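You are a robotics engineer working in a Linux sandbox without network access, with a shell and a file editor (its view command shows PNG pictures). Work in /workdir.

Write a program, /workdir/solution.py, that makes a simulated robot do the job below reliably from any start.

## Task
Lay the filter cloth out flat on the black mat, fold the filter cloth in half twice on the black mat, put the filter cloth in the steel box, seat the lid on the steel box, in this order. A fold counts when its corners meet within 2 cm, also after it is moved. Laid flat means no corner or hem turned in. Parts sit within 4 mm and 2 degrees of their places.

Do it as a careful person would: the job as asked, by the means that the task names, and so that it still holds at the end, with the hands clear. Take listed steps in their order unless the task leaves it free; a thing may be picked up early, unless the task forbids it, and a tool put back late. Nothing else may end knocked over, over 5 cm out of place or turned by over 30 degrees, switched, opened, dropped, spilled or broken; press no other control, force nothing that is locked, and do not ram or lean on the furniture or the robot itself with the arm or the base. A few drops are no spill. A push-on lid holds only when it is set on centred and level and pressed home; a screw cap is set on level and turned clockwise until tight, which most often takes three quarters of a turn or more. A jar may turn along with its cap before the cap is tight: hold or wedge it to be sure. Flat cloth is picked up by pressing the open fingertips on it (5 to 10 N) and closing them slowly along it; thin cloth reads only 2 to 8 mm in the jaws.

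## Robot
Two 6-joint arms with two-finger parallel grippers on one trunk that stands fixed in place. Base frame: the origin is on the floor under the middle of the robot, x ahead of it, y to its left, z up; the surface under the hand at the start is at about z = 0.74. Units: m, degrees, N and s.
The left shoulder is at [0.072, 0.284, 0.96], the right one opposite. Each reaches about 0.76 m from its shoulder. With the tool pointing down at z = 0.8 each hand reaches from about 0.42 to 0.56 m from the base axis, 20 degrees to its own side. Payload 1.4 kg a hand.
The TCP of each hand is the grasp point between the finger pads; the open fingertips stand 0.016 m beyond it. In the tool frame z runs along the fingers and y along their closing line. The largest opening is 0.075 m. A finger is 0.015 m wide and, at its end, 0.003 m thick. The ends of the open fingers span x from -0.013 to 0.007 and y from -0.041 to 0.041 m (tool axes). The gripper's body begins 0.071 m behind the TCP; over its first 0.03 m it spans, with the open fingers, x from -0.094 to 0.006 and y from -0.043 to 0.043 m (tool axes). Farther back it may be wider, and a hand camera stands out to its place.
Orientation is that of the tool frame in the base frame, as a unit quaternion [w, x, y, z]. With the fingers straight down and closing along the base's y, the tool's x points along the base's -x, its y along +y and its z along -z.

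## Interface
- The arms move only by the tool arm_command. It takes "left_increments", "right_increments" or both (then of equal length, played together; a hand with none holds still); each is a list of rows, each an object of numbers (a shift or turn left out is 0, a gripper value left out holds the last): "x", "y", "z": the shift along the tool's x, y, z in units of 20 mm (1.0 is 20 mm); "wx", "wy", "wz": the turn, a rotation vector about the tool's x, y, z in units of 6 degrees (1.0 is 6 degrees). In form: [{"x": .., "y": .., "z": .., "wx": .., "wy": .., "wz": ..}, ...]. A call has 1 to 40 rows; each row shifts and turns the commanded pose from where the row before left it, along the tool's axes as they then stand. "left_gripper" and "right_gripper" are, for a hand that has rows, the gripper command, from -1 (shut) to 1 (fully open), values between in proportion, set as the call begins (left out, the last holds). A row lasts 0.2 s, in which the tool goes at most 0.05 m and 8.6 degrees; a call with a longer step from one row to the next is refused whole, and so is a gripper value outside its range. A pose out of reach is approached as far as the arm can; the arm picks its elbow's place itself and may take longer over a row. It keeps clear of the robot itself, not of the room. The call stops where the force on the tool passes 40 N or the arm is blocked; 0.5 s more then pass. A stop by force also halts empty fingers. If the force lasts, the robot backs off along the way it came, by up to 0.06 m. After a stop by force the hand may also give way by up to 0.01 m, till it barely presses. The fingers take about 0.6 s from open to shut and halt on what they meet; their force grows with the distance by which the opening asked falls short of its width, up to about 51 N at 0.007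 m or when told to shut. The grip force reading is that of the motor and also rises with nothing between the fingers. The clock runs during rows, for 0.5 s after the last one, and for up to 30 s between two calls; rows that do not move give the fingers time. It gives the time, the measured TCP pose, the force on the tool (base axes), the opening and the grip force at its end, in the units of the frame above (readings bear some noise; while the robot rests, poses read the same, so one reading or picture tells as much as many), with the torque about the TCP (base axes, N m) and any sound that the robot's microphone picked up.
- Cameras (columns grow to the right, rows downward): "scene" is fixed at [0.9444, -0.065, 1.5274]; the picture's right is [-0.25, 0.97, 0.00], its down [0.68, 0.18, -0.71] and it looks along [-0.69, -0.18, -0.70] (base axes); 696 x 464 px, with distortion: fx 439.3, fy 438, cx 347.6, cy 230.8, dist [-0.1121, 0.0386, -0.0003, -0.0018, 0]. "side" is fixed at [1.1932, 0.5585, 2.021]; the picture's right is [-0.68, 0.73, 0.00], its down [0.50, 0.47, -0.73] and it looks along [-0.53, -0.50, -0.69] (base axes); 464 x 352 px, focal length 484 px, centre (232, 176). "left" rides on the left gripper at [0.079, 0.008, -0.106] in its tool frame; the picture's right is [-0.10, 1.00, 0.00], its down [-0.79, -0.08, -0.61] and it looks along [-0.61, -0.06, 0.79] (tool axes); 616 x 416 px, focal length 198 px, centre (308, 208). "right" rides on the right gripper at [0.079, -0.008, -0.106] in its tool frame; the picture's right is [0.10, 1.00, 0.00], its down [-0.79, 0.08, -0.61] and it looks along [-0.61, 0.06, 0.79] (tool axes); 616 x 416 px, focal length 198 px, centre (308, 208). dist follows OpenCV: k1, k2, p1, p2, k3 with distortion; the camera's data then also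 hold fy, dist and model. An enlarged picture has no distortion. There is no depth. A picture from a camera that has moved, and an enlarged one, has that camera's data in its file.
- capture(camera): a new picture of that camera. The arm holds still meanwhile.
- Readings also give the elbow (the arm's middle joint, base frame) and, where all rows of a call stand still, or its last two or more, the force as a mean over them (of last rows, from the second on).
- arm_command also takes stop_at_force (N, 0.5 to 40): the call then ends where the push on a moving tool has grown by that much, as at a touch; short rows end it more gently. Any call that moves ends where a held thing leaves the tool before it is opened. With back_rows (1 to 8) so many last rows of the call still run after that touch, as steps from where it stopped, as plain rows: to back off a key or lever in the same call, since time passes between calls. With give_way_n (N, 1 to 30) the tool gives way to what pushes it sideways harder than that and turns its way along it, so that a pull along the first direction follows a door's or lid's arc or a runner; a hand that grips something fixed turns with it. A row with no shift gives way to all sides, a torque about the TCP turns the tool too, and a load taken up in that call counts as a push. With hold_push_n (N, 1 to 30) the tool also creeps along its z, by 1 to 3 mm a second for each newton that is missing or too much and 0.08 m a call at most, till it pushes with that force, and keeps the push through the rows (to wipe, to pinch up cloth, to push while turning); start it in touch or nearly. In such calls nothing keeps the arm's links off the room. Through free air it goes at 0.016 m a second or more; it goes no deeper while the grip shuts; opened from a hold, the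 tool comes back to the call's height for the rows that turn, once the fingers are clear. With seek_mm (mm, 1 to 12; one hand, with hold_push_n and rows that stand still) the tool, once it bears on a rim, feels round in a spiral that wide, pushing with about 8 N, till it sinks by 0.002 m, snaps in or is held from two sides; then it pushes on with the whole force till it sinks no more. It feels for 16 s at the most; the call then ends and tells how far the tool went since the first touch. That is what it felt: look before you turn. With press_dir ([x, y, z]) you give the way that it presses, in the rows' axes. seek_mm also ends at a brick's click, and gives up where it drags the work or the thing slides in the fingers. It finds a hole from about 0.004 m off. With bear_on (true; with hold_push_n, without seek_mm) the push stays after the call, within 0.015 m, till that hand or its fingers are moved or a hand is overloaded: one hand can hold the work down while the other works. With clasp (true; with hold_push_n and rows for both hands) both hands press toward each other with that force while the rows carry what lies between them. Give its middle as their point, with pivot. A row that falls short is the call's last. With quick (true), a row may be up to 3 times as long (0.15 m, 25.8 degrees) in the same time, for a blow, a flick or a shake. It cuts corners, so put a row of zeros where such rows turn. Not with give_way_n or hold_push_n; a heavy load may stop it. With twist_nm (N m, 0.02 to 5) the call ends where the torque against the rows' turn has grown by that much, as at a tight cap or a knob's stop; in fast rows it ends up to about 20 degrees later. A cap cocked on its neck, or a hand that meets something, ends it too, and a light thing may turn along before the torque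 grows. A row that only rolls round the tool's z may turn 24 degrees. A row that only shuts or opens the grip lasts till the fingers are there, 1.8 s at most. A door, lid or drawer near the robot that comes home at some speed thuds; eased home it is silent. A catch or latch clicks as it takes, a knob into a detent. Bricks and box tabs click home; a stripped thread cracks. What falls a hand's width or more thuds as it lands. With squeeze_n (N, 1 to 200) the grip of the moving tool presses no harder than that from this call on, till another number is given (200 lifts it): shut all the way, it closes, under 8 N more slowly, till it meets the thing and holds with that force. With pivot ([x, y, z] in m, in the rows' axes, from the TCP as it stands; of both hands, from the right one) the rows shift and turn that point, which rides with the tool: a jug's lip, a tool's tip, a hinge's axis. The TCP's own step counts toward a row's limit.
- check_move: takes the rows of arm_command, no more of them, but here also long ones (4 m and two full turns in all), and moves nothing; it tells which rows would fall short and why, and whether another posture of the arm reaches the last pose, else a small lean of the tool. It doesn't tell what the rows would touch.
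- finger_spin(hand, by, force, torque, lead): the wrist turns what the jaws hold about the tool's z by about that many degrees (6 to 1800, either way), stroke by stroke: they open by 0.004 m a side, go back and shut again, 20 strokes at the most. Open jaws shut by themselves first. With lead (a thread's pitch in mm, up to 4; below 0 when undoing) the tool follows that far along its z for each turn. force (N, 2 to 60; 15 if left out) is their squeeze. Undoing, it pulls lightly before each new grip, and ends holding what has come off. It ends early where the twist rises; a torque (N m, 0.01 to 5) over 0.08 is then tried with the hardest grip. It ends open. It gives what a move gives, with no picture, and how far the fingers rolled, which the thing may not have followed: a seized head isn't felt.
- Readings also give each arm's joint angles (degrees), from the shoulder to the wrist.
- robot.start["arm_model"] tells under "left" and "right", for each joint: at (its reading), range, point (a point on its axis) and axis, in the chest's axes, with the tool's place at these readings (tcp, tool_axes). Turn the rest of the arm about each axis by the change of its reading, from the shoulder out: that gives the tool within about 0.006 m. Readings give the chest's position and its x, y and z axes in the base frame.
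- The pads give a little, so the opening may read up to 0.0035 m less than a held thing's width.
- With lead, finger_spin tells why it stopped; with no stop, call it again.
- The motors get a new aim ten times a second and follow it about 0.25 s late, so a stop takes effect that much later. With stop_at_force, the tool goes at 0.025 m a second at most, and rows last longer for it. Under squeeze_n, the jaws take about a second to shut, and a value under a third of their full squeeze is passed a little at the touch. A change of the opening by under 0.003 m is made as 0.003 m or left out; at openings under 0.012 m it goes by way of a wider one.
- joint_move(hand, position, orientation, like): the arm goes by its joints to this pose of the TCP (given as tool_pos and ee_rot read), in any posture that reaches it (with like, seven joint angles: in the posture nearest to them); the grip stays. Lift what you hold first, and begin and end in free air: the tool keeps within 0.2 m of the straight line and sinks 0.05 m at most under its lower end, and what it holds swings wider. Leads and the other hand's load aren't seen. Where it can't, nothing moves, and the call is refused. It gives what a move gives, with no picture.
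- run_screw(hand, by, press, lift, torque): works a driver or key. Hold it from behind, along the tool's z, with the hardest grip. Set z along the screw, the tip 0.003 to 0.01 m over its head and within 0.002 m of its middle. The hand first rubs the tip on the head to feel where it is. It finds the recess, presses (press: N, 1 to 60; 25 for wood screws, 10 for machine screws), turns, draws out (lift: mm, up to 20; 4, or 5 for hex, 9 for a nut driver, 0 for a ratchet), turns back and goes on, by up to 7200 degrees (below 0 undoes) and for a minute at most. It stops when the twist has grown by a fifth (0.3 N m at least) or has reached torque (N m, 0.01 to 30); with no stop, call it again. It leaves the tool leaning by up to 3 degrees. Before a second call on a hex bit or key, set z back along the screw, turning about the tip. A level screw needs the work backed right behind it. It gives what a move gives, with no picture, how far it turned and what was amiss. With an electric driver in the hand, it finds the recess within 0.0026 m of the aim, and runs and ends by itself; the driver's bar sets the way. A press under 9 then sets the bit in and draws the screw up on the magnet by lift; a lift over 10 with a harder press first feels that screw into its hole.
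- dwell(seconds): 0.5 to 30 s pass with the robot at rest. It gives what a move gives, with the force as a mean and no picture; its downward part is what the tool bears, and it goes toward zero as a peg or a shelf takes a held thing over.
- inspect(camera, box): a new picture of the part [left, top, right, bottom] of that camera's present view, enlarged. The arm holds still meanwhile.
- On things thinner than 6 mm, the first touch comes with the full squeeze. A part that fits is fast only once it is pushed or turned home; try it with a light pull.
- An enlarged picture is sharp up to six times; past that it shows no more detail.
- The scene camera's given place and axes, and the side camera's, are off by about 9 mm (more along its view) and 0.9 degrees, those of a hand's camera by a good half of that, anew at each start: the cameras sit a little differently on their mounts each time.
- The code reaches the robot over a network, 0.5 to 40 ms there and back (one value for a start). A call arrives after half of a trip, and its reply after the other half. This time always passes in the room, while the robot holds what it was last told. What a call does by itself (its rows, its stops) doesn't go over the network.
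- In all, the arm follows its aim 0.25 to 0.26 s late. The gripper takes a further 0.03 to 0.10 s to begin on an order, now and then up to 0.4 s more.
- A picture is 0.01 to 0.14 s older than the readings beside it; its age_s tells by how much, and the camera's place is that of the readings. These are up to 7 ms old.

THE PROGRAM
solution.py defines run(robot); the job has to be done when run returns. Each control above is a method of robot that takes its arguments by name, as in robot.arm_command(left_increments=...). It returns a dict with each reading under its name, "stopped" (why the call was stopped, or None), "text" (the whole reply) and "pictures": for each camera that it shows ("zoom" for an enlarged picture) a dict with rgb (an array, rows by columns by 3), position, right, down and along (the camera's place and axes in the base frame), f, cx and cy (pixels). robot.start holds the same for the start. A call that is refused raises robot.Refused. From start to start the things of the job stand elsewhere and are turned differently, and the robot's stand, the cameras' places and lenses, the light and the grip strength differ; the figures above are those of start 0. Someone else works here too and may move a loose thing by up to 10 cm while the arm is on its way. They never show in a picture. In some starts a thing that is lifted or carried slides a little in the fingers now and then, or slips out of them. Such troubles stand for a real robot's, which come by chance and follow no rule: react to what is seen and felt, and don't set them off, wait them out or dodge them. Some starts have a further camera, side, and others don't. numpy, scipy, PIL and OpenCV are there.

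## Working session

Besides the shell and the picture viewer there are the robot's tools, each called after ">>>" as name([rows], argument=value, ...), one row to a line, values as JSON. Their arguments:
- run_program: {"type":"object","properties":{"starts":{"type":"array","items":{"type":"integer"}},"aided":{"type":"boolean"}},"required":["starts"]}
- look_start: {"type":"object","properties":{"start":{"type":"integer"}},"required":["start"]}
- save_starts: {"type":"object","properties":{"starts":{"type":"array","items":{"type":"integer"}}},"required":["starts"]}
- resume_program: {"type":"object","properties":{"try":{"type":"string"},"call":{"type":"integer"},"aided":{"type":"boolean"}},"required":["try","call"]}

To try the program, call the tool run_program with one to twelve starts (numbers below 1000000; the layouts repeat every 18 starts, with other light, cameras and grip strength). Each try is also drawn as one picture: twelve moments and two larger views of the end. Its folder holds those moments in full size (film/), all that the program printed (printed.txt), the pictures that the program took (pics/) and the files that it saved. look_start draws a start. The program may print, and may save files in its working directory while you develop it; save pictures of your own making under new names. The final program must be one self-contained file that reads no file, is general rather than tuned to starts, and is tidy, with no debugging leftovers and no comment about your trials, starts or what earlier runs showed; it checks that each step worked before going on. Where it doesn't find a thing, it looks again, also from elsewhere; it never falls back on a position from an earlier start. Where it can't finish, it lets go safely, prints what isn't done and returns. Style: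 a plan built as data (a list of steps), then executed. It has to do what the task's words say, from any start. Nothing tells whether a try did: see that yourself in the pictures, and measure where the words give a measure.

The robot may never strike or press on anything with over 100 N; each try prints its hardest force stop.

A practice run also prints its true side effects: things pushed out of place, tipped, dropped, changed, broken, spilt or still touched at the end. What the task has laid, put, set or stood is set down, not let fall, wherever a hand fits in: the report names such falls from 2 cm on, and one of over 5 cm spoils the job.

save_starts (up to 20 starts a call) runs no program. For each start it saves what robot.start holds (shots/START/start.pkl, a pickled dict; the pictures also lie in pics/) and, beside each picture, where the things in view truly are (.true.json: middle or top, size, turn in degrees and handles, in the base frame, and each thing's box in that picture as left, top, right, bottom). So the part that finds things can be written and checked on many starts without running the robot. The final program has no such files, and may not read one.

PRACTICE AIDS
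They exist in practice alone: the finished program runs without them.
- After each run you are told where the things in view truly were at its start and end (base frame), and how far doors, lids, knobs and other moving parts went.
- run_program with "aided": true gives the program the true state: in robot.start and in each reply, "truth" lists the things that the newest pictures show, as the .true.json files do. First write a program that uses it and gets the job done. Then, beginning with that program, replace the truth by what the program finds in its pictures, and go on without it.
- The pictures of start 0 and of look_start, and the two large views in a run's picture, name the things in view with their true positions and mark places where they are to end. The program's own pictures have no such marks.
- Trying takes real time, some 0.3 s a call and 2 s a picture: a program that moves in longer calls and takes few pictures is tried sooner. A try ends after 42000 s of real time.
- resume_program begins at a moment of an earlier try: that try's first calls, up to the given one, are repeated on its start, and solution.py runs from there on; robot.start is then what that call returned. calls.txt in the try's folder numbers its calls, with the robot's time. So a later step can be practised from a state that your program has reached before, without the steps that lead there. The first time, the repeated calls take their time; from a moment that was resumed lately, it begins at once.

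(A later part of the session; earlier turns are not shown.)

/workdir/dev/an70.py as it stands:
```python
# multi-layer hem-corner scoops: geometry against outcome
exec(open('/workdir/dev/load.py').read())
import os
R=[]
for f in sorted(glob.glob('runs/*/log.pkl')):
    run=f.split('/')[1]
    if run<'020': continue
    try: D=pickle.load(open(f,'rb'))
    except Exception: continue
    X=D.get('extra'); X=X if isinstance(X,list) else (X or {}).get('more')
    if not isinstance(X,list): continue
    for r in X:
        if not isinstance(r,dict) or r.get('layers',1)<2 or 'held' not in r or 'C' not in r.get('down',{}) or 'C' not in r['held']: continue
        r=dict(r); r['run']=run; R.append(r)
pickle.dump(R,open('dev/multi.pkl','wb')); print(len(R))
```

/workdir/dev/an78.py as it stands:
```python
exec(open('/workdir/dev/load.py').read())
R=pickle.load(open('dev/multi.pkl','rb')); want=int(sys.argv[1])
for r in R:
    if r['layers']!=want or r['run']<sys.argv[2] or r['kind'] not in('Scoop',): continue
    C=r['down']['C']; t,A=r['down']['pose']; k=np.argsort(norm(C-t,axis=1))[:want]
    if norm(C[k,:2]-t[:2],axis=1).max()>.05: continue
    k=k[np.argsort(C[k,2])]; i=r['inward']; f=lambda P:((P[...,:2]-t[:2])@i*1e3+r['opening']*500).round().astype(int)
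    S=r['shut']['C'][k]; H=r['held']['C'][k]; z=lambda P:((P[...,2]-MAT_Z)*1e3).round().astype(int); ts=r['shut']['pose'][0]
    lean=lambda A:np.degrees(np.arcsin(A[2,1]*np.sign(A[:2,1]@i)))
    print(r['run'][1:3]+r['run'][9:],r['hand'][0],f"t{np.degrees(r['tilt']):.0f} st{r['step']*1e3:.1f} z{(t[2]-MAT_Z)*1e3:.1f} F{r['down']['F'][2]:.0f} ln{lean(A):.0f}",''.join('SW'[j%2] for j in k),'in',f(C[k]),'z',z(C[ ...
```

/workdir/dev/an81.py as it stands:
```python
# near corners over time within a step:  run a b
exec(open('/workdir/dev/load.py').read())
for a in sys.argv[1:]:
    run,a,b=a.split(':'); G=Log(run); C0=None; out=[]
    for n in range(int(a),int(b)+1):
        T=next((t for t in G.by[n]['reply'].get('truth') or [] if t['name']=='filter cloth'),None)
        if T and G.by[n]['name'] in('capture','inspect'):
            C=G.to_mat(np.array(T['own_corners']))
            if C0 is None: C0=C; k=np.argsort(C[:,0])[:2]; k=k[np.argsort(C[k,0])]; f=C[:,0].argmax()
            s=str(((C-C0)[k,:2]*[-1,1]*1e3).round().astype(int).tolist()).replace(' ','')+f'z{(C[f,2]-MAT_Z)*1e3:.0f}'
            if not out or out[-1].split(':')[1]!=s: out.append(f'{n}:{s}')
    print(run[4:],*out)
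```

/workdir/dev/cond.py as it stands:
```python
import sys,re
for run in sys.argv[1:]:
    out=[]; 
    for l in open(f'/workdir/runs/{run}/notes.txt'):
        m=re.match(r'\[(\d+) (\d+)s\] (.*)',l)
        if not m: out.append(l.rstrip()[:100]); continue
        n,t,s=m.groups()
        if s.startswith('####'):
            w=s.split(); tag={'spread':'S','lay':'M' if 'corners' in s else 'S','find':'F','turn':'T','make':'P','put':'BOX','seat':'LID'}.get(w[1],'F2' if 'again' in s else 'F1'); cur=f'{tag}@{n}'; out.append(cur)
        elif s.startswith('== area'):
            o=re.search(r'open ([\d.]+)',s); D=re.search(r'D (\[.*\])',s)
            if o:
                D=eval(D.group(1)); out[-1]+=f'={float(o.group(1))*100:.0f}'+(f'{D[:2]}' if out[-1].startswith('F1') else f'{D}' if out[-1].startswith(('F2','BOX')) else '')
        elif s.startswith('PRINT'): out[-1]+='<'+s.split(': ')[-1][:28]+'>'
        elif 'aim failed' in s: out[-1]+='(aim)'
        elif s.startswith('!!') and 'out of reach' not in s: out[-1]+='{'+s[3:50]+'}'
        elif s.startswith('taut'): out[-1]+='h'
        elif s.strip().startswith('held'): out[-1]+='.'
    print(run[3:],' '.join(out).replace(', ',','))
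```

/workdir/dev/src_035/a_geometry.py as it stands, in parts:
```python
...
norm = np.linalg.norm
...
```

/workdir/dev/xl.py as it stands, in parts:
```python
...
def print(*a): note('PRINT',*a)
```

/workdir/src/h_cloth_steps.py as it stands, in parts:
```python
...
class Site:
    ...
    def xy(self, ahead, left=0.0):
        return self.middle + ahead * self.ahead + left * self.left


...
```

>>> run_program(starts=[73,74,75,76,77,78,80,81,84,85,87,88], aided=true)

```text
start 73: the program ran to its end; ended at 472 s after 419 calls; force stops 0; side effects: none; picture: runs/036_start73/film.png
truly, at the start (base frame, m): filter cloth middle [0.336, 0.196, 0.759], its own corners [[0.384, 0.274, 0.742], [0.355, 0.116, 0.743], [0.354, 0.059, 0.743], [0.232, 0.208, 0.741]], 28% lying open; black mat top [0.43, -0.07, 0.742], turned -90.0 degrees; cloth box top [0.33, -0.387, 0.744], turned -90.0 degrees; steel lid middle [0.659, -0.388, 0.757], turned -176.0 degrees; steel box middle [0.33, -0.387, 0.765], turned -90.0 degrees
truly, at the end (base frame, m): filter cloth middle [0.457, 0.01, 0.744], its own corners [[0.62, -0.067, 0.746], [0.293, -0.061, 0.745], [0.295, -0.065, 0.746], [0.615, -0.066, 0.752]], 51% lying open; black mat top [0.43, -0.07, 0.742], turned -90.0 degrees; cloth box top [0.33, -0.387, 0.744], turned -90.0 degrees; steel lid middle [0.659, -0.388, 0.757], turned -176.0 degrees; steel box middle [0.33, -0.387, 0.765], turned -90.0 degrees

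start 74: the program ran to its end; ended at 503 s after 527 calls; force stops 0; side effects: none; picture: runs/036_start74/film.png
truly, at the start (base frame, m): filter cloth middle [0.433, 0.255, 0.755], its own corners [[0.466, 0.332, 0.743], [0.505, 0.214, 0.741], [0.466, 0.142, 0.741], [0.308, 0.277, 0.741]], 27% lying open; black mat top [0.53, -0.07, 0.742], turned -90.0 degrees; cloth box top [0.43, -0.387, 0.744], turned -90.0 degrees; steel lid middle [0.683, -0.403, 0.757], turned -106.0 degrees; steel box middle [0.43, -0.387, 0.765], turned -90.0 degrees
truly, at the end (base frame, m): filter cloth middle [0.479, -0.038, 0.743], its own corners [[0.313, -0.192, 0.744], [0.636, -0.201, 0.743], [0.645, 0.121, 0.743], [0.329, 0.116, 0.751]], 100% lying open; black mat top [0.53, -0.07, 0.742], turned -90.0 degrees; cloth box top [0.43, -0.387, 0.744], turned -90.0 degrees; steel lid middle [0.683, -0.403, 0.757], turned -106.0 degrees; steel box middle [0.43, -0.387, 0.765], turned -90.0 degrees

start 75: the program ran to its end; ended at 500 s after 481 calls; force stops 0; side effects: none; picture: runs/036_start75/film.png
truly, at the start (base frame, m): filter cloth middle [0.426, 0.22, 0.758], its own corners [[0.47, 0.3, 0.743], [0.491, 0.154, 0.742], [0.448, 0.093, 0.743], [0.374, 0.223, 0.744]], 27% lying open; black mat top [0.53, -0.07, 0.742], turned -90.0 degrees; cloth box top [0.43, -0.387, 0.744], turned -90.0 degrees; steel lid middle [0.705, -0.352, 0.758], turned -28.0 degrees; steel box middle [0.43, -0.387, 0.765], turned -90.0 degrees
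truly, at the end (base frame, m): filter cloth middle [0.477, -0.009, 0.745], its own corners [[0.643, 0.058, 0.746], [0.635, 0.065, 0.75], [0.311, 0.059, 0.745], [0.321, 0.068, 0.752]], 50% lying open; black mat top [0.53, -0.07, 0.742], turned -90.0 degrees; cloth box top [0.43, -0.387, 0.744], turned -90.0 degrees; steel lid middle [0.705, -0.352, 0.758], turned -28.0 degrees; steel box middle [0.43, -0.387, 0.765], turned -90.0 degrees

start 76: the program ran to its end; ended at 476 s after 457 calls; force stops 0; side effects: none; picture: runs/036_start76/film.png
truly, at the start (base frame, m): filter cloth middle [0.426, 0.224, 0.759], its own corners [[0.469, 0.3, 0.742], [0.477, 0.153, 0.749], [0.457, 0.109, 0.743], [0.357, 0.251, 0.741]], 27% lying open; black mat top [0.53, -0.07, 0.742], turned -90.0 degrees; cloth box top [0.43, -0.387, 0.744], turned -90.0 degrees; steel lid middle [0.706, -0.343, 0.758], turned 3.0 degrees; steel box middle [0.43, -0.387, 0.765], turned -90.0 degrees
truly, at the end (base frame, m): filter cloth middle [0.422, -0.377, 0.753], its own corners [[0.353, -0.316, 0.745], [0.362, -0.312, 0.75], [0.35, -0.305, 0.745], [0.362, -0.301, 0.745]], 25% lying open; black mat top [0.53, -0.07, 0.742], turned -90.0 degrees; cloth box top [0.428, -0.385, 0.744], turned -90.0 degrees; steel lid middle [0.427, -0.383, 0.801], turned 0.0 degrees; steel box middle [0.428, -0.385, 0.765], turned -90.0 degrees

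start 77: the program ran to its end; ended at 488 s after 505 calls; force stops 0; side effects: none; picture: runs/036_start77/film.png
truly, at the start (base frame, m): filter cloth middle [0.428, 0.245, 0.755], its own corners [[0.451, 0.319, 0.742], [0.494, 0.209, 0.741], [0.464, 0.128, 0.743], [0.287, 0.281, 0.741]], 29% lying open; black mat top [0.48, -0.02, 0.742], turned -90.0 degrees; cloth box top [0.38, -0.337, 0.744], turned -90.0 degrees; steel lid middle [0.647, -0.348, 0.757], turned 171.0 degrees; steel box middle [0.38, -0.337, 0.765], turned -90.0 degrees
truly, at the end (base frame, m): filter cloth middle [0.444, 0.002, 0.743], its own corners [[0.278, -0.15, 0.743], [0.597, -0.16, 0.752], [0.607, 0.156, 0.743], [0.3, 0.158, 0.751]], 100% lying open; black mat top [0.48, -0.02, 0.742], turned -90.0 degrees; cloth box top [0.38, -0.337, 0.744], turned -90.0 degrees; steel lid middle [0.647, -0.348, 0.757], turned 171.0 degrees; steel box middle [0.38, -0.337, 0.765], turned -90.0 degrees

start 78: the program ran to its end; ended at 504 s after 456 calls; force stops 3, the hardest at 40 N; side effects: none; picture: runs/036_start78/film.png
truly, at the start (base frame, m): filter cloth middle [0.353, 0.289, 0.758], its own corners [[0.412, 0.364, 0.743], [0.411, 0.233, 0.743], [0.376, 0.162, 0.743], [0.263, 0.355, 0.741]], 29% lying open; black mat top [0.43, 0.03, 0.742], turned -90.0 degrees; cloth box top [0.33, -0.287, 0.744], turned -90.0 degrees; steel lid middle [0.618, -0.231, 0.758], turned -104.0 degrees; steel box middle [0.33, -0.287, 0.765], turned -90.0 degrees
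truly, at the end (base frame, m): filter cloth middle [0.453, 0.018, 0.745], its own corners [[0.364, 0.191, 0.768], [0.379, -0.109, 0.763], [0.559, -0.171, 0.743], [0.617, 0.127, 0.755]], 81% lying open; black mat top [0.43, 0.03, 0.742], turned -90.0 degrees; cloth box top [0.33, -0.287, 0.744], turned -90.0 degrees; steel lid middle [0.609, -0.312, 0.757], turned -91.0 degrees; steel box middle [0.33, -0.287, 0.765], turned -90.0 degrees

start 80: the program ran to its end; ended at 495 s after 444 calls; force stops 0; side effects: none; picture: runs/036_start80/film.png
truly, at the start (base frame, m): filter cloth middle [0.433, 0.312, 0.757], its own corners [[0.473, 0.395, 0.742], [0.509, 0.26, 0.744], [0.479, 0.2, 0.743], [0.339, 0.329, 0.741]], 28% lying open; black mat top [0.48, 0.03, 0.742], turned -90.0 degrees; cloth box top [0.38, -0.287, 0.744], turned -90.0 degrees; steel lid middle [0.678, -0.251, 0.758], turned -132.0 degrees; steel box middle [0.38, -0.287, 0.765], turned -90.0 degrees
truly, at the end (base frame, m): filter cloth middle [0.41, 0.143, 0.753], its own corners [[0.355, 0.237, 0.741], [0.333, 0.245, 0.761], [0.336, 0.244, 0.767], [0.558, 0.08, 0.752]], 28% lying open; black mat top [0.48, 0.03, 0.742], turned -90.0 degrees; cloth box top [0.38, -0.287, 0.744], turned -90.0 degrees; steel lid middle [0.678, -0.251, 0.758], turned -132.0 degrees; steel box middle [0.38, -0.287, 0.765], turned -90.0 degrees

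start 81: the program ran to its end; ended at 485 s after 457 calls; force stops 0; side effects: none; picture: runs/036_start81/film.png
truly, at the start (base frame, m): filter cloth middle [0.445, 0.262, 0.756], its own corners [[0.444, 0.374, 0.742], [0.499, 0.254, 0.782], [0.543, 0.158, 0.743], [0.38, 0.189, 0.743]], 33% lying open; black mat top [0.53, 0.03, 0.742], turned -90.0 degrees; cloth box top [0.43, -0.287, 0.744], turned -90.0 degrees; steel lid middle [0.73, -0.211, 0.758], turned -68.0 degrees; steel box middle [0.43, -0.287, 0.765], turned -90.0 degrees
truly, at the end (base frame, m): filter cloth middle [0.471, 0.028, 0.744], its own corners [[0.646, 0.17, 0.743], [0.325, 0.187, 0.744], [0.298, -0.107, 0.758], [0.616, -0.145, 0.746]], 97% lying open; black mat top [0.53, 0.03, 0.742], turned -90.0 degrees; cloth box top [0.429, -0.287, 0.744], turned -90.0 degrees; steel lid middle [0.73, -0.211, 0.758], turned -68.0 degrees; steel box middle [0.429, -0.287, 0.765], turned -90.0 degrees

start 84: the program ran to its end; ended at 403 s after 385 calls; force stops 0; side effects: none; picture: runs/036_start84/film.png
truly, at the start (base frame, m): filter cloth middle [0.421, 0.213, 0.758], its own corners [[0.411, 0.322, 0.744], [0.511, 0.198, 0.753], [0.506, 0.154, 0.751], [0.361, 0.16, 0.743]], 28% lying open; black mat top [0.48, -0.02, 0.742], turned -90.0 degrees; cloth box top [0.38, -0.337, 0.744], turned -90.0 degrees; steel lid middle [0.667, -0.355, 0.757], turned -13.0 degrees; steel box middle [0.38, -0.337, 0.765], turned -90.0 degrees
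truly, at the end (base frame, m): filter cloth middle [0.374, -0.35, 0.752], its own corners [[0.301, -0.416, 0.749], [0.319, -0.425, 0.748], [0.298, -0.406, 0.747], [0.314, -0.411, 0.751]], 24% lying open; black mat top [0.48, -0.02, 0.742], turned -90.0 degrees; cloth box top [0.385, -0.344, 0.744], turned -91.0 degrees; steel lid middle [0.384, -0.345, 0.801], turned -1.0 degrees; steel box middle [0.385, -0.344, 0.765], turned -91.0 degrees

start 85: the program ran to its end; ended at 501 s after 470 calls; force stops 0; side effects: none; picture: runs/036_start85/film.png
truly, at the start (base frame, m): filter cloth middle [0.429, 0.252, 0.758], its own corners [[0.464, 0.34, 0.743], [0.502, 0.197, 0.741], [0.467, 0.133, 0.743], [0.354, 0.272, 0.741]], 25% lying open; black mat top [0.48, -0.02, 0.742], turned -90.0 degrees; cloth box top [0.38, -0.337, 0.744], turned -90.0 degrees; steel lid middle [0.643, -0.302, 0.758], turned -8.0 degrees; steel box middle [0.38, -0.337, 0.765], turned -90.0 degrees
truly, at the end (base frame, m): filter cloth middle [0.446, 0.0, 0.744], its own corners [[0.28, -0.067, 0.744], [0.286, -0.069, 0.748], [0.609, -0.074, 0.747], [0.604, -0.079, 0.747]], 50% lying open; black mat top [0.48, -0.02, 0.742], turned -90.0 degrees; cloth box top [0.38, -0.337, 0.744], turned -90.0 degrees; steel lid middle [0.643, -0.302, 0.758], turned -8.0 degrees; steel box middle [0.38, -0.337, 0.765], turned -90.0 degrees

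start 87: the program ran to its end; ended at 521 s after 507 calls; force stops 0; side effects: none; picture: runs/036_start87/film.png
truly, at the start (base frame, m): filter cloth middle [0.392, 0.264, 0.757], its own corners [[0.423, 0.333, 0.742], [0.46, 0.213, 0.741], [0.408, 0.143, 0.741], [0.335, 0.298, 0.741]], 22% lying open; black mat top [0.48, -0.07, 0.742], turned -90.0 degrees; cloth box top [0.38, -0.387, 0.744], turned -90.0 degrees; steel lid middle [0.644, -0.39, 0.757], turned 85.0 degrees; steel box middle [0.38, -0.387, 0.765], turned -90.0 degrees
truly, at the end (base frame, m): filter cloth middle [0.47, -0.047, 0.743], its own corners [[0.314, 0.124, 0.745], [0.31, -0.193, 0.752], [0.624, -0.21, 0.743], [0.632, 0.097, 0.75]], 100% lying open; black mat top [0.48, -0.07, 0.742], turned -90.0 degrees; cloth box top [0.38, -0.387, 0.744], turned -90.0 degrees; steel lid middle [0.644, -0.39, 0.757], turned 85.0 degrees; steel box middle [0.38, -0.387, 0.765], turned -90.0 degrees

start 88: the program ran to its end; ended at 448 s after 417 calls; force stops 0; side effects: none; picture: runs/036_start88/film.png
truly, at the start (base frame, m): filter cloth middle [0.434, 0.249, 0.758], its own corners [[0.468, 0.357, 0.743], [0.511, 0.201, 0.761], [0.49, 0.14, 0.741], [0.357, 0.204, 0.741]], 29% lying open; black mat top [0.53, -0.07, 0.742], turned -90.0 degrees; cloth box top [0.43, -0.387, 0.744], turned -90.0 degrees; steel lid middle [0.686, -0.363, 0.758], turned -103.0 degrees; steel box middle [0.43, -0.387, 0.765], turned -90.0 degrees
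truly, at the end (base frame, m): filter cloth middle [0.398, -0.374, 0.751], its own corners [[0.33, -0.297, 0.746], [0.346, -0.299, 0.756], [0.334, -0.305, 0.745], [0.347, -0.303, 0.753]], 24% lying open; black mat top [0.53, -0.07, 0.742], turned -90.0 degrees; cloth box top [0.422, -0.386, 0.744], turned -90.0 degrees; steel lid middle [0.42, -0.385, 0.801], turned -90.0 degrees; steel box middle [0.422, -0.386, 0.765], turned -90.0 degrees
```

```bash
cd /workdir; cp -r src dev/src_036; python3 dev/cond.py $(ls runs|grep ^036) | sed 's/{stopped in row [0-9]* (\(.\)[a-z]* hand): the \([a-z]*\)[^}]*}/{\1 \2}/g; s/_start//'; python3 dev/an60.py $(ls runs|grep ^036) 2>&1 | grep -v "snap 0"| cut -c1-120 | tr -s ' '
```

```text
73 F@12=28 S@26.=42 S@50..h=73 S@79..h=99 M@124.=99 F1@161=51[14,22] F2@208..<a layer was left behind>=50[10,17,300,303,314,318] S@235=50 S@244..h=66 S@276.=35 S@297..h=92 S@327..h=99 F1@372=51[5,8]
74 F@12=27 S@26.=41 S@47..h=41 S@78..h=60 S@108..h=99 M@152.=100 M@189.=100 M@226.=100 M@263.=99 M@300.=100 T@337..h=99 M@385.=98 M@422...h=99 T@482..h=100
75 F@12=27 S@26.=37 S@47..h=52 S@75..h=99 M@119.=99 M@156.=100 S@177..h=100 S@205..h=100 M@249.=99 M@289.=100 S@310..h=100 M@355.=100 M@392.=100 F1@429=50[11,15]
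76 F@12=27 S@26.=31 S@50..h=66 S@79..h=97 S@111..h=99 M@159.=100 T@196..h=100 M@242.=100 F1@279=51[7,9] F2@318..=26[5,6,9,15,16,16] BOX@357.=24[11,12,13,13,15,18] LID@385{r held}<the lid is not in the hand>=24 LID@404=25
77 F@12=29 S@26.=38 S@47..h=42 S@80..h=52 S@109..h=99 S@137{r arm}=99 S@147..h=100 M@193.=100 M@230.=99 M@270.=99 M@310.=98 M@350.=98 M@390.=99 M@435.=99 S@459..h=100
78 F@12=29 P@26=29 S@50.=45 S@71..h=93 S@99(aim)=93 S@112..h=99 S@143...h=100 M@204.=99 M@241.=100 M@278(aim)<the cloth cannot be turned o>=100 S@291..h=80 S@322.=41 S@345..h=50 S@377..{l force}{l force}=51 S@409..{l force}.h=81
80 F@12=28 S@26.=41 S@47..h=86 S@76...h=96 S@120..h=100 T@164...h=100 M@221.=100 M@258.=100 F1@295=53[6,11] F2@346..=27[6,15,17,17,19,20] BOX@379.<a layer was left behind>=28[15,19,21,23,41,44] S@402.=22 S@423.=28
81 F@12=33 S@26.=30 S@47.=29 S@68.=46 S@92..h=58 S@120..h=97 S@148..{r held}.h=98 M@205.=99 M@242.=99 T@279..h=99 M@323.=99 M@360.=100 S@382..h=97 T@429..h=97
84 F@12=28 S@26.=36 S@47..h=52 S@79...{r held}.=51 S@137..h=100 M@182.=100 F1@222=51[10,16] F2@269..=27[5,10,10,14,15,18] BOX@302.=24[10,15,15,17,21,28] LID@330=24
85 F@12=25 S@26.=33 S@47..h=53 S@77..h=65 S@106..h=98 S@135..h=99 S@166..h=99 M@210..h=100 M@256.=99 M@293.=99 M@330.=97 S@351..h=100 F1@398{r held}=50[7,7]
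87 F@12=22 S@26.=46 S@47..h=92 S@75..h=96 S@104..h=99 T@153..h=98 S@183..h=99 M@229.=100 M@274.=99 M@314..h=95 S@347..h=100 T@395..h=95 S@428....h=100
88 F@12=29 S@26.=41 S@47..h=82 S@77.=38 S@98..h=80 S@129..h=100 M@173.=99 F1@210=51[10,15] F2@257..=26[6,13,16,17,17,21] BOX@289.=24[5,9,15,17,20,20] LID@317=24 LID@367=24
## 036_start73 flat z [ 1 10 -1 1] nbS hem 1 dD 15 [29, 1] 
 208 223s F1 == area top-bottom (ahead,out,z) near [ 9 4 10] far [12 18 -1] z [ 2 12 11 12] 
 LEFT 225 0.09 False
 235 253s F2 == area out [ 111 103 -105 -109] lat [ 117 106 -116 -107] z [ 2 12 18 16] D 318 xy 317
## 036_start73 flat z [1 1 6 4] nbW hem -1 dD 4 [0, 1] 
 419 472s F1 == area top-bottom (ahead,out,z) near [2 4 1] far [-5 -1 6] z [ 3 4 10 4] 
## 036_start75 flat z [1 3 1 1] nbS hem 1 dD -2 [64, 1] 
 481 499s F1 == area top-bottom (ahead,out,z) near [10 9 7] far [ 8 -7 -4] z [ 3 10 4 8] 
## 036_start76 flat z [7 7 5 1] nbS hem 1 dD 1 [17, 1] 
 318 335s F1 == area top-bottom (ahead,out,z) near [6 6 4] far [ 7 -2 0] z [5 9 9 9] 
 357 374s F2 == area out [-5 -4 10 -1] lat [ 3 -3 5 -5] z [4 4 0 8] D 16 xy 16
 LEFT 370 0.13 False
 385 408s BOX == area out [-3 -7 8 2] lat [ 8 -1 2 -9] z [3 8 3 3] D 18 xy 18
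 404 429s LID == area out [-3 -7 8 2] lat [ 8 -1 2 -9] z [3 8 3 3] D 18 xy 18
 447 465s LID == area out [-3 -6 7 2] lat [ 8 -1 2 -9] z [3 8 3 3] D 17 xy 17
## 036_start80 flat z [13 3 1 1] nbS hem -1 dD -9 [-33, -1] 
 346 366s F1 == area top-bottom (ahead,out,z) near [6 5 8] far [ 4 -5 -1] z [1 9 2 3] 
 379 401s F2 == area out [-2 -2 10 -6] lat [ 2 -4 5 -3] z [ 1 2 10 19] D 20 xy 18
 LEFT 392 0.37 True
 402 429s BOX == area out [-26 -4 18 12] lat [ 4 1 4 -10] z [1 1 2 4] D 44 xy 44
## 036_start84 flat z [1 7 8 1] nbS hem -1 dD 1 [-9, -1] 
 269 286s F1 == area top-bottom (ahead,out,z) near [12 9 6] far [ 8 -1 6] z [ 3 9 13 7] 
 302 320s F2 == area out [-2 -4 8 -2] lat [ 6 -4 6 -8] z [2 4 2 7] D 18 xy 17
 LEFT 315 0.11 False
 330 355s BOX == area out [ 1 -7 7 -1] lat [ 13 -2 4 -15] z [5 9 7 6] D 28 xy 28
 375 393s LID == area out [ 1 -7 6 0] lat [ 13 -2 4 -15] z [5 9 7 6] D 28 xy 28
## 036_start85 flat z [3 4 1 1] nbS hem -1 dD -1 [-15, -1] 
 470 500s F1 == area top-bottom (ahead,out,z) near [6 2 4] far [ 5 -5 0] z [2 6 5 5] 
## 036_start88 flat z [1 7 4 5] nbS hem 1 dD 4 [1, 1] 
 257 290s F1 == area top-bottom (ahead,out,z) near [10 8 8] far [ 5 -5 7] z [1 9 8 1] 
 289 327s F2 == area out [-2 -2 10 -5] lat [12 -4 0 -8] z [1 3 3 6] D 21 xy 21
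 LEFT 302 0.09 False
 317 361s BOX == area out [ 1 -7 9 -3] lat [ 7 -4 4 -6] z [ 3 11 3 14] D 20 xy 18
 357 395s LID == area out [ 1 -7 9 -4] lat [ 7 -4 4 -6] z [ 3 11 3 14] D 20 xy 18
 407 439s LID == area out [ 1 -7 9 -3] lat [ 7 -4 4 -6] z [ 3 11 4 14] D 19 xy 18
```

```bash
cd /workdir; python3 dev/an79.py 036_start{76,80,84,88} | tr -d ' ' | sed 's/\([a-z]\)\[/\1 [/g; s/\]\([a-z-]\)/] \1/g'; python3 dev/an81.py 036_start76:318:357 036_start80:346:379 036_start84:269:302 036_start88:257:289 036_start73:208:235; for r in 76 80 84 88 73; do sed -n '/half again 1/,/put the cloth in the box 1/p' runs/036_start$r/notes.txt | grep " held S\|swept" | head -5| grep -v "\[\[-\?[0-9][0-9], -\?[0-9][0-9]" | sed 's/.*held Scoop//; s/sw0 op40 st2.4 ld8 sl0.85//; s/.*swept//' | cut -c1-110 | tr '\n' ';'; echo; done;  python3 dev/an70.py; python3 dev/an78.py 4 036 | tr -s ' '
```

```text
start76hem1near0[[3,-8],[-3,-2]] far0[[-326,-9],[-319,-7]] othergoal [0,-151]
endnear [[3,-8],[-3,-4]] far [[-2,-9],[-9,-7]] z [29.26.] tips [[-5,-18],[-20,-130]]16->near [[4,-8],[0,-3]] far [[15,1],[1,0]]
start80hem-1near0[[2,0],[-4,5]] far0[[-329,7],[-325,12]] othergoal [-6,-141]
endnear [[2,0],[-4,3]] far [[-17,-15],[-20,-11]] z [22.23.] tips [[-19,-16],[-13,-128]]18->near [[2,0],[-3,4]] far [[12,6],[-5,1]]
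start84hem-1near0[[1,-11],[-11,-2]] far0[[-331,-4],[-323,-3]] othergoal [-6,-160]
endnear [[1,-11],[-14,-1]] far [[-7,-8],[-20,-6]] z [43.39.] tips [[-10,-26],[-20,-136]]24->near [[2,-11],[-6,-6]] far [[9,-4],[-8,-2]]
start88hem1near0[[1,-9],[-9,-1]] far0[[-329,-3],[-324,2]] othergoal [-8,-142]
endnear [[1,-9],[-13,0]] far [[-5,-3],[-18,-1]] z [27.20.] tips [[-12,-16],[-24,-132]]15->near [[1,-9],[-11,2]] far [[0,8],[-16,3]]
start76 318:[[0,0],[0,0]]z9 330:[[0,0],[0,0]]z8 334:[[0,0],[-2,-1]]z19 337:[[0,0],[-2,-1]]z35 340:[[0,0],[-2,-1]]z84 344:[[0,0],[0,-2]]z29 352:[[1,0],[3,-1]]z0
start80 346:[[0,0],[0,0]]z2 353:[[0,0],[0,0]]z3 357:[[0,0],[-2,0]]z6 360:[[0,0],[-2,0]]z16 363:[[0,0],[-2,0]]z74 367:[[0,0],[0,2]]z21 369:[[0,0],[0,2]]z22 374:[[0,0],[1,1]]z10
start84 269:[[0,0],[0,0]]z13 280:[[0,0],[-4,-1]]z25 283:[[0,0],[-4,-1]]z38 286:[[0,0],[-4,-1]]z87 290:[[0,0],[-3,-1]]z43 297:[[1,0],[5,4]]z2
start88 257:[[0,0],[0,0]]z8 264:[[0,0],[0,0]]z4 268:[[0,0],[-2,0]]z19 271:[[0,0],[-5,1]]z36 274:[[0,0],[-5,1]]z83 277:[[0,0],[-4,1]]z27 284:[[0,0],[-2,3]]z3
start73 208:[[0,0],[0,0]]z11 215:[[0,0],[0,0]]z10 219:[[0,0],[-4,-2]]z12 222:[[0,0],[-4,-2]]z19 225:[[0,0],[-4,-2]]z77 230:[[-12,-2],[-17,-4]]z18
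 w23 lag 6 z2.3 w23 lag 2 z3.7; l  | w23 z18 pinch 38 tool [[3, 1, -16], [-6, 1, -16]];
 w25 lag 3 z3.0 w29 lag 3 z4.4; r  | w29 z16 pinch 41 tool [[2, -3, -3], [6, -3, -7]];
 w24 lag 0 z1.0 w21 lag 5 z4.6; r  | w21 z18 pinch 40 tool [[0, -3, -25], [11, -6, -26]];
 w21 lag 5 z7.4 w24 lag 2 z1.8; l  | w21 z25 pinch 39 tool [[-2, 5, -14], [12, 6, -10]];
 w24 lag -3 z5.3 w24 lag 5 z3.9; l  | w24 z14 pinch 47 tool [[8, 4, -11], [10, 4, -12]]; w18 lag 4 z-0.5 w18 lag 4 z6.4; l sw0 op34 st1.3 ld0 sl0.85 | w18 z13 pinch 24 tool [[2, 3, 0]];
159
3676 r t0 st5.0 z-0.1 F7 ln5 SSWW in [10 25 24 21] z [-1 1 2 5] lat [1 3 9 9] | tip 58 z3 ln22 w35 [56 57 54 51] [ 9 5 11 19] | z [14 9 15 24]
3680 r t0 st5.0 z-2.3 F8 ln4 WSSW in [25 25 14 28] z [ 1 1 10 18] lat [-2 5 7 -2] | tip 64 z3 ln22 w30 [61 31 57 50] [ 8 1 19 34] | z [21 1 32 47]
3684 r t0 st5.0 z-2.9 F10 ln4 SSWW in [22 12 25 22] z [3 3 4 6] lat [ 2 2 -7 -12] | tip 65 z3 ln22 w42 [61 58 59 56] [10 15 15 19] | z [19 25 24 28]
3688 r t0 st5.0 z-3.1 F8 ln5 SWSW in [21 20 9 22] z [1 4 5 7] lat [-9 7 2 11] | tip 61 z0 ln22 w42 [59 55 54 48] [ 1 11 15 28] | z [10 20 24 37]
```

```bash
cd /workdir; cat > dev/an85.py <<'E'
# history of the tips through lays and mends
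import sys,re,numpy as np
for run in sys.argv[1:]:
    out=[]; tips=[]
    def flush():
        global tips
        if tips: out.append('{'+' '.join(tips)+'}'); tips=[]
    for l in open(f'/workdir/runs/{run}/notes.txt'):
        if '####' in l: flush(); t=l.split('#### ')[1]; out.append({'spr':'S','lay':'M','tur':'T','fol':'F'}.get(t[:3],''))
        m=re.search(r'held (Tip)?Scoop (.).*\| w(\d+).*tool \[\[(.*?)\]',l)
        if m and m[1]: out.append(f"{m[2]}w{m[3]}[{m[4].replace(' ','')}]")
        if 'before_shovel' in l: out.append('shov')
        if ' taut ' in l: out.append('h')
        m=re.search(r'TIP (\d+) 4 (\[.*?\]) (\[.*?\]) own (\d) in (\S+) z (\S+) blunt (\S+) (\[.*?\])',l)
        if m:
            w=np.median(eval(m[8])); b=float(m[7]); xy=eval(m[2])
            if max(w,b-5)>4.5 or float(m[5])>6: tips.append(f"{'fn'[xy[0]<0]}{'rl'[xy[1]>0]}{'SW'[int(m[4])%2]}:i{float(m[5]):.0f}z{float(m[6]):.0f}b{b:.0f}w{w:.0f}")
    flush(); s=' '.join(out); print(run[9:],s[s.find('{')-4:s.find(' F')] if '{' in s else '')
E
python3 dev/an85.py 036_start{74,75,77,78,81,85,87} | tr -s ' '
```

```text
74 S h {flW:i1z-1b3w6 nrW:i11z8b7w8} M rw20[2,1,-13] {flW:i2z-1b4w6 nrW:i7z10b11w6} M rw19[4,-1,-14] {flW:i2z0b4w6 nrW:i6z10b12w5} M rw19[4,0,-16] {flW:i1z1b3w6 nrW:i8z11b13w6} M rw19[1,0,-18] {flW:i2z1b3w6 nrW:i6z10b12w5} M rw19[-1,0,-17] {flW:i1z1b3w5 nrW:i5z10b10w4} T h {nlW:i10z8b6w10} M lw19[4,1,-12] {nlW:i7z11b12w7 frW:i3z1b13w2} M h {nlS:i7z9b11w4 flW:i7z1b8w3 nrW:i17z11b10w3} T h {nlW:i9z9b3w7
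75 S h {nrW:i15z8b12w10} M rw18[-4,0,-12] {nrW:i8z8b10w2} M rw18[-1,1,-12] S h S h {flW:i7z9b10w4 nrW:i20z13b12w8} M rw18[2,2,-12] {flW:i8z9b10w4 nrW:i8z14b7w8} M rw18[3,1,-16] S h {nlW:i16z11b21w10} M lw18[-2,0,-18] {nlW:i7z7b13w1} M lw18[-1,0,-10]
77 S h {flW:i-1z1b0w6 nrW:i5z1b4w10} M rw18[10,2,-2] {flW:i-0z1b0w6 nrW:i8z1b8w10} M rw18[2,1,-3] {flW:i-0z1b0w6 nrW:i8z1b6w10} M rw18[8,0,-3] {flW:i0z1b0w5 nrW:i10z1b7w10} M rw18[4,1,-3] {flW:i-0z1b0w5 nrW:i8z1b5w10} M rw18[9,1,-3] {flW:i-0z1b0w5 nrW:i7z1b6w11} M rw21[10,1,-6] shov {flW:i-0z1b0w5 nrW:i10z1b5w10} M rw21[4,0,-8] S h {nlW:i12z9b6w7
78 S h {nlW:i12z7b7w10 frW:i6z12b10w6} M lw17[-4,-1,-4] {nlW:i12z7b8w10 frW:i7z12b11w6} M lw17[-2,-1,-12] {frW:i9z12b12w6} M S h S S h S S 
81 S h {nlW:i17z8b18w10} M lw20[3,0,-15] {nlW:i7z7b12w2} M lw17[0,0,-8] {nlW:i7z2b9w3} T h {nlW:i11z1b13w8} M lw17[-2,0,-2] {nlW:i12z1b13w9} M lw17[0,0,-1] S h {nlS:i2z11b6w6 flW:i11z9b8w6} T 
85 S h {flW:i7z1b8w4 nrW:i7z4b11w4} M h {nlW:i15z9b10w10 frW:i11z10b20w2 nrS:i-7z14b24w6} M lw18[3,0,-13] {nlW:i9z9b12w4 frW:i10z10b20w2 nrS:i16z14b22w7} M lw18[3,0,-9] {nlW:i7z8b10w3 frW:i11z10b20w2 nrS:i14z14b19w6} M rw18[3,-2,-6] S h
87 S h {nlS:i7z1b8w2 nrW:i15z9b9w8} M rw23[0,-1,-12] shov {nrW:i13z1b16w13} M rw23[3,-2,-8] {nlS:i6z1b9w2 nrW:i14z7b15w6} M h S h {flW:i7z9b9w4} T h S h {flW:i11z8b12w4 nrW:i11z10b9w10
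```

```bash
cd /workdir; cat > dev/an86.py <<'E'
# F1 / F2 / box errors by parity, all runs
import sys,re,numpy as np,glob
R=[]
for f in sorted(sum((glob.glob(f'/workdir/runs/{p}*/notes.txt') for p in sys.argv[1:]),[])):
    prev=None; tag=''; order=None; row=None
    for l in open(f):
        if '####' in l: tag=l.split('#### ')[1].strip()
        m=re.search(r'== area [\d.]+ open ([\d.]+).*?(\[\[.*?\]\])',l)
        if not m: continue
        C=np.array(eval(m[2]),float); o=float(m[1])
        if prev and prev[0]>.96 and .47<o<.55 and 'spread' not in tag:
            F=prev[1]; near=F[:,0]<F[:,0].mean(); side=np.sign(C[:,1].mean()-F[:,1].mean()); bottom=(F[:,1]-F[:,1].mean())*side<0
            try: order=[int(np.flatnonzero((near==a)&(bottom==b))[0]) for a,b in((1,1),(1,0),(0,0),(0,1))]
            except IndexError: continue
            row=['SW'[order[0]%2],f.split('/')[3][1:3]+f.split('start')[1].split('/')[0],f'{side:+.0f}',str(((C[order[1]]-C[order[0]])[:2]*[1,side]).astype(int))+str(((C[order[2]]-C[order[3]])[:2]*[1,side]).astype(int))]; R.append(row)
        elif row and len(row)<6 and 'spread' not in tag:
            P=C[order]; u=np.array([-1,side])/2**.5; v=np.array([-1,-side])/2**.5
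            if P[:,1].mean()<-.2e3 or len(row)==5: u=P[:,:2].mean(0)-[-100,-317] if abs(P[:,:2].mean(0)-[-100,-317]).max()<103 else u; u=np.sign(u)/2**.5; v=np.array([-u[1],u[0]])*side
            Q=P[:,:2]-P[:,:2].mean(0); D=max(np.linalg.norm(a-b) for a in P for b in P)
            row.append(f'o{(Q@u).round().astype(int)} l{(Q@v).round().astype(int)} D{D:.0f}' if D<60 else 'X')
        prev=(o,C)
for r in sorted(R):
    if len(r)>4 and (r[4]!='X' or r[0]=='W'): print(*r[:4],'|',' | '.join(r[4:]))
E
python3 dev/an86.py 029 03 | tr -s ' ' | sed 's/\[ /[/g' | grep "^W"
```

```text
W 2910 -1 [-3 21][3 -3] | o[-6 10 -2 -2] l[13 -1 -5 -7] D22 | o[-15 0 8 7] l[0 4 13 -17] D30
W 2913 +1 [-13 -27][-15 -10] | o[-4 -11 8 7] l[-2 23 -12 -10] D40 | o[-5 -4 6 3] l[-11 15 -4 0] D25
W 299 -1 [1 5][3 -1] | X | o[1 -1 2 -3] l[3 -4 6 -6] D16
W 305 -1 [-9 6][-4 -2] | X | X
W 3319 +1 [1 7][0 -3] | o[4 6 -4 -5] l[7 -6 2 -4] D18 | o[-15 3 7 5] l[4 -10 7 -1] D25
W 3325 -1 [-7 5][-9 12] | o[3 8 -1 -9] l[3 1 -9 6] D19 | o[-4 6 -2 -1] l[7 -2 -10 5] D17
W 3327 -1 [-16 16][-12 7] | o[-7 14 1 -7] l[5 3 -10 2] D23 | o[-27 0 13 14] l[5 4 -7 -3] D43
W 3328 -1 [3 0][-5 -1] | o[11 8 -8 -11] l[2 -2 -4 3] D29 | o[-2 13 -9 -3] l[4 1 -3 -2] D23
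W 3331 +1 [5 8][-3 -9] | o[2 4 -4 -3] l[8 -5 0 -4] D15 | o[-2 2 0 0] l[11 3 -1 -12] D24
W 3333 +1 [-12 20][0 -4] | X | X
W 3335 -1 [3 3][-6 -10] | o[4 4 0 -7] l[1 -7 6 0] D15 | o[-14 6 8 -1] l[6 -5 1 -1] D23
W 3441 -1 [-3 3][-10 4] | X | X
W 3445 -1 [-5 6][-6 8] | X | X
W 3448 -1 [-8 -20][-20 -4] | o[3 -3 1 -1] l[-4 16 -14 2] D31 | o[5 -8 2 0] l[-8 18 -7 -2] D29
```

```bash
cd /workdir; ls; wc -l src/*; ls runs | tail -15; cat dev/x22.py
```

```text
dev
pics
runs
shots
solution.py
src
start0
   150 src/a_geometry.py
   173 src/b_pictures.py
   167 src/c_survey.py
   375 src/d_motion.py
    53 src/e_setup.py
   162 src/f_cloth_vision.py
   167 src/f_steel_vision.py
   308 src/g_cloth_hands.py
   442 src/h_cloth_steps.py
    41 src/i_box.py
   199 src/j_lid.py
   103 src/y_job.py
    11 src/z_run.py
  2351 total
035_start66
035_start68
035_start71
036_start73
036_start74
036_start75
036_start76
036_start77
036_start78
036_start80
036_start81
036_start84
036_start85
036_start87
036_start88
def stage_left(s,off):
    n=SPY[0].n; C=corners_now(); t=s.hand.tip-[0,0,MAT_Z]; k=np.argsort(norm(C-t,axis=1))[:s.layers]
    missed=bool((C[k][:,2]<.025).any()); note('   LEFT',f'pic{n} share {off:.2f} missed {missed} tool',(C[k]-t)@s.hand.pose()[1],'z',C[k][:,2])
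def stage_tip(job,corner,missing):
    n=SPY[0].n; C=corners_now(); k=norm(C[:,:2]-corner.xy,axis=1).argmin(); d=(C[k,:2]-corner.xy)@corner.inward
    note('   TIP',n-3,4,corner.xy,corner.inward,'own',int(k),f'in {d*1e3:.1f} z {C[k,2]*1e3:.1f} blunt {corner.blunt*1e3:.1f}',np.array(missing))
    LAST['C']=C
LAST={}
def stage_limpness(job):
    C=LAST['C']; return .001 if (-C[:,0]+C[:,1]).argmax()%2 else -.001
def stage_drag():
    d=(.008,.014)[int(SPY[0].t*1000)%2]; note('   DRAG',d); return d
def stage_snap(tag,hand):
    snap(SPY[0].rig,tag.replace(' ','_'),hand.tip*[1,1,0]+[0,0,MAT_Z],.2)
def experiment(spy,rig,resumed):
    global TIME_LIMIT
    TIME_LIMIT=470; learn_arms(rig)
    note('LEFT UNDONE',[s.name for s in execute(Job(rig),PLAN)])
```

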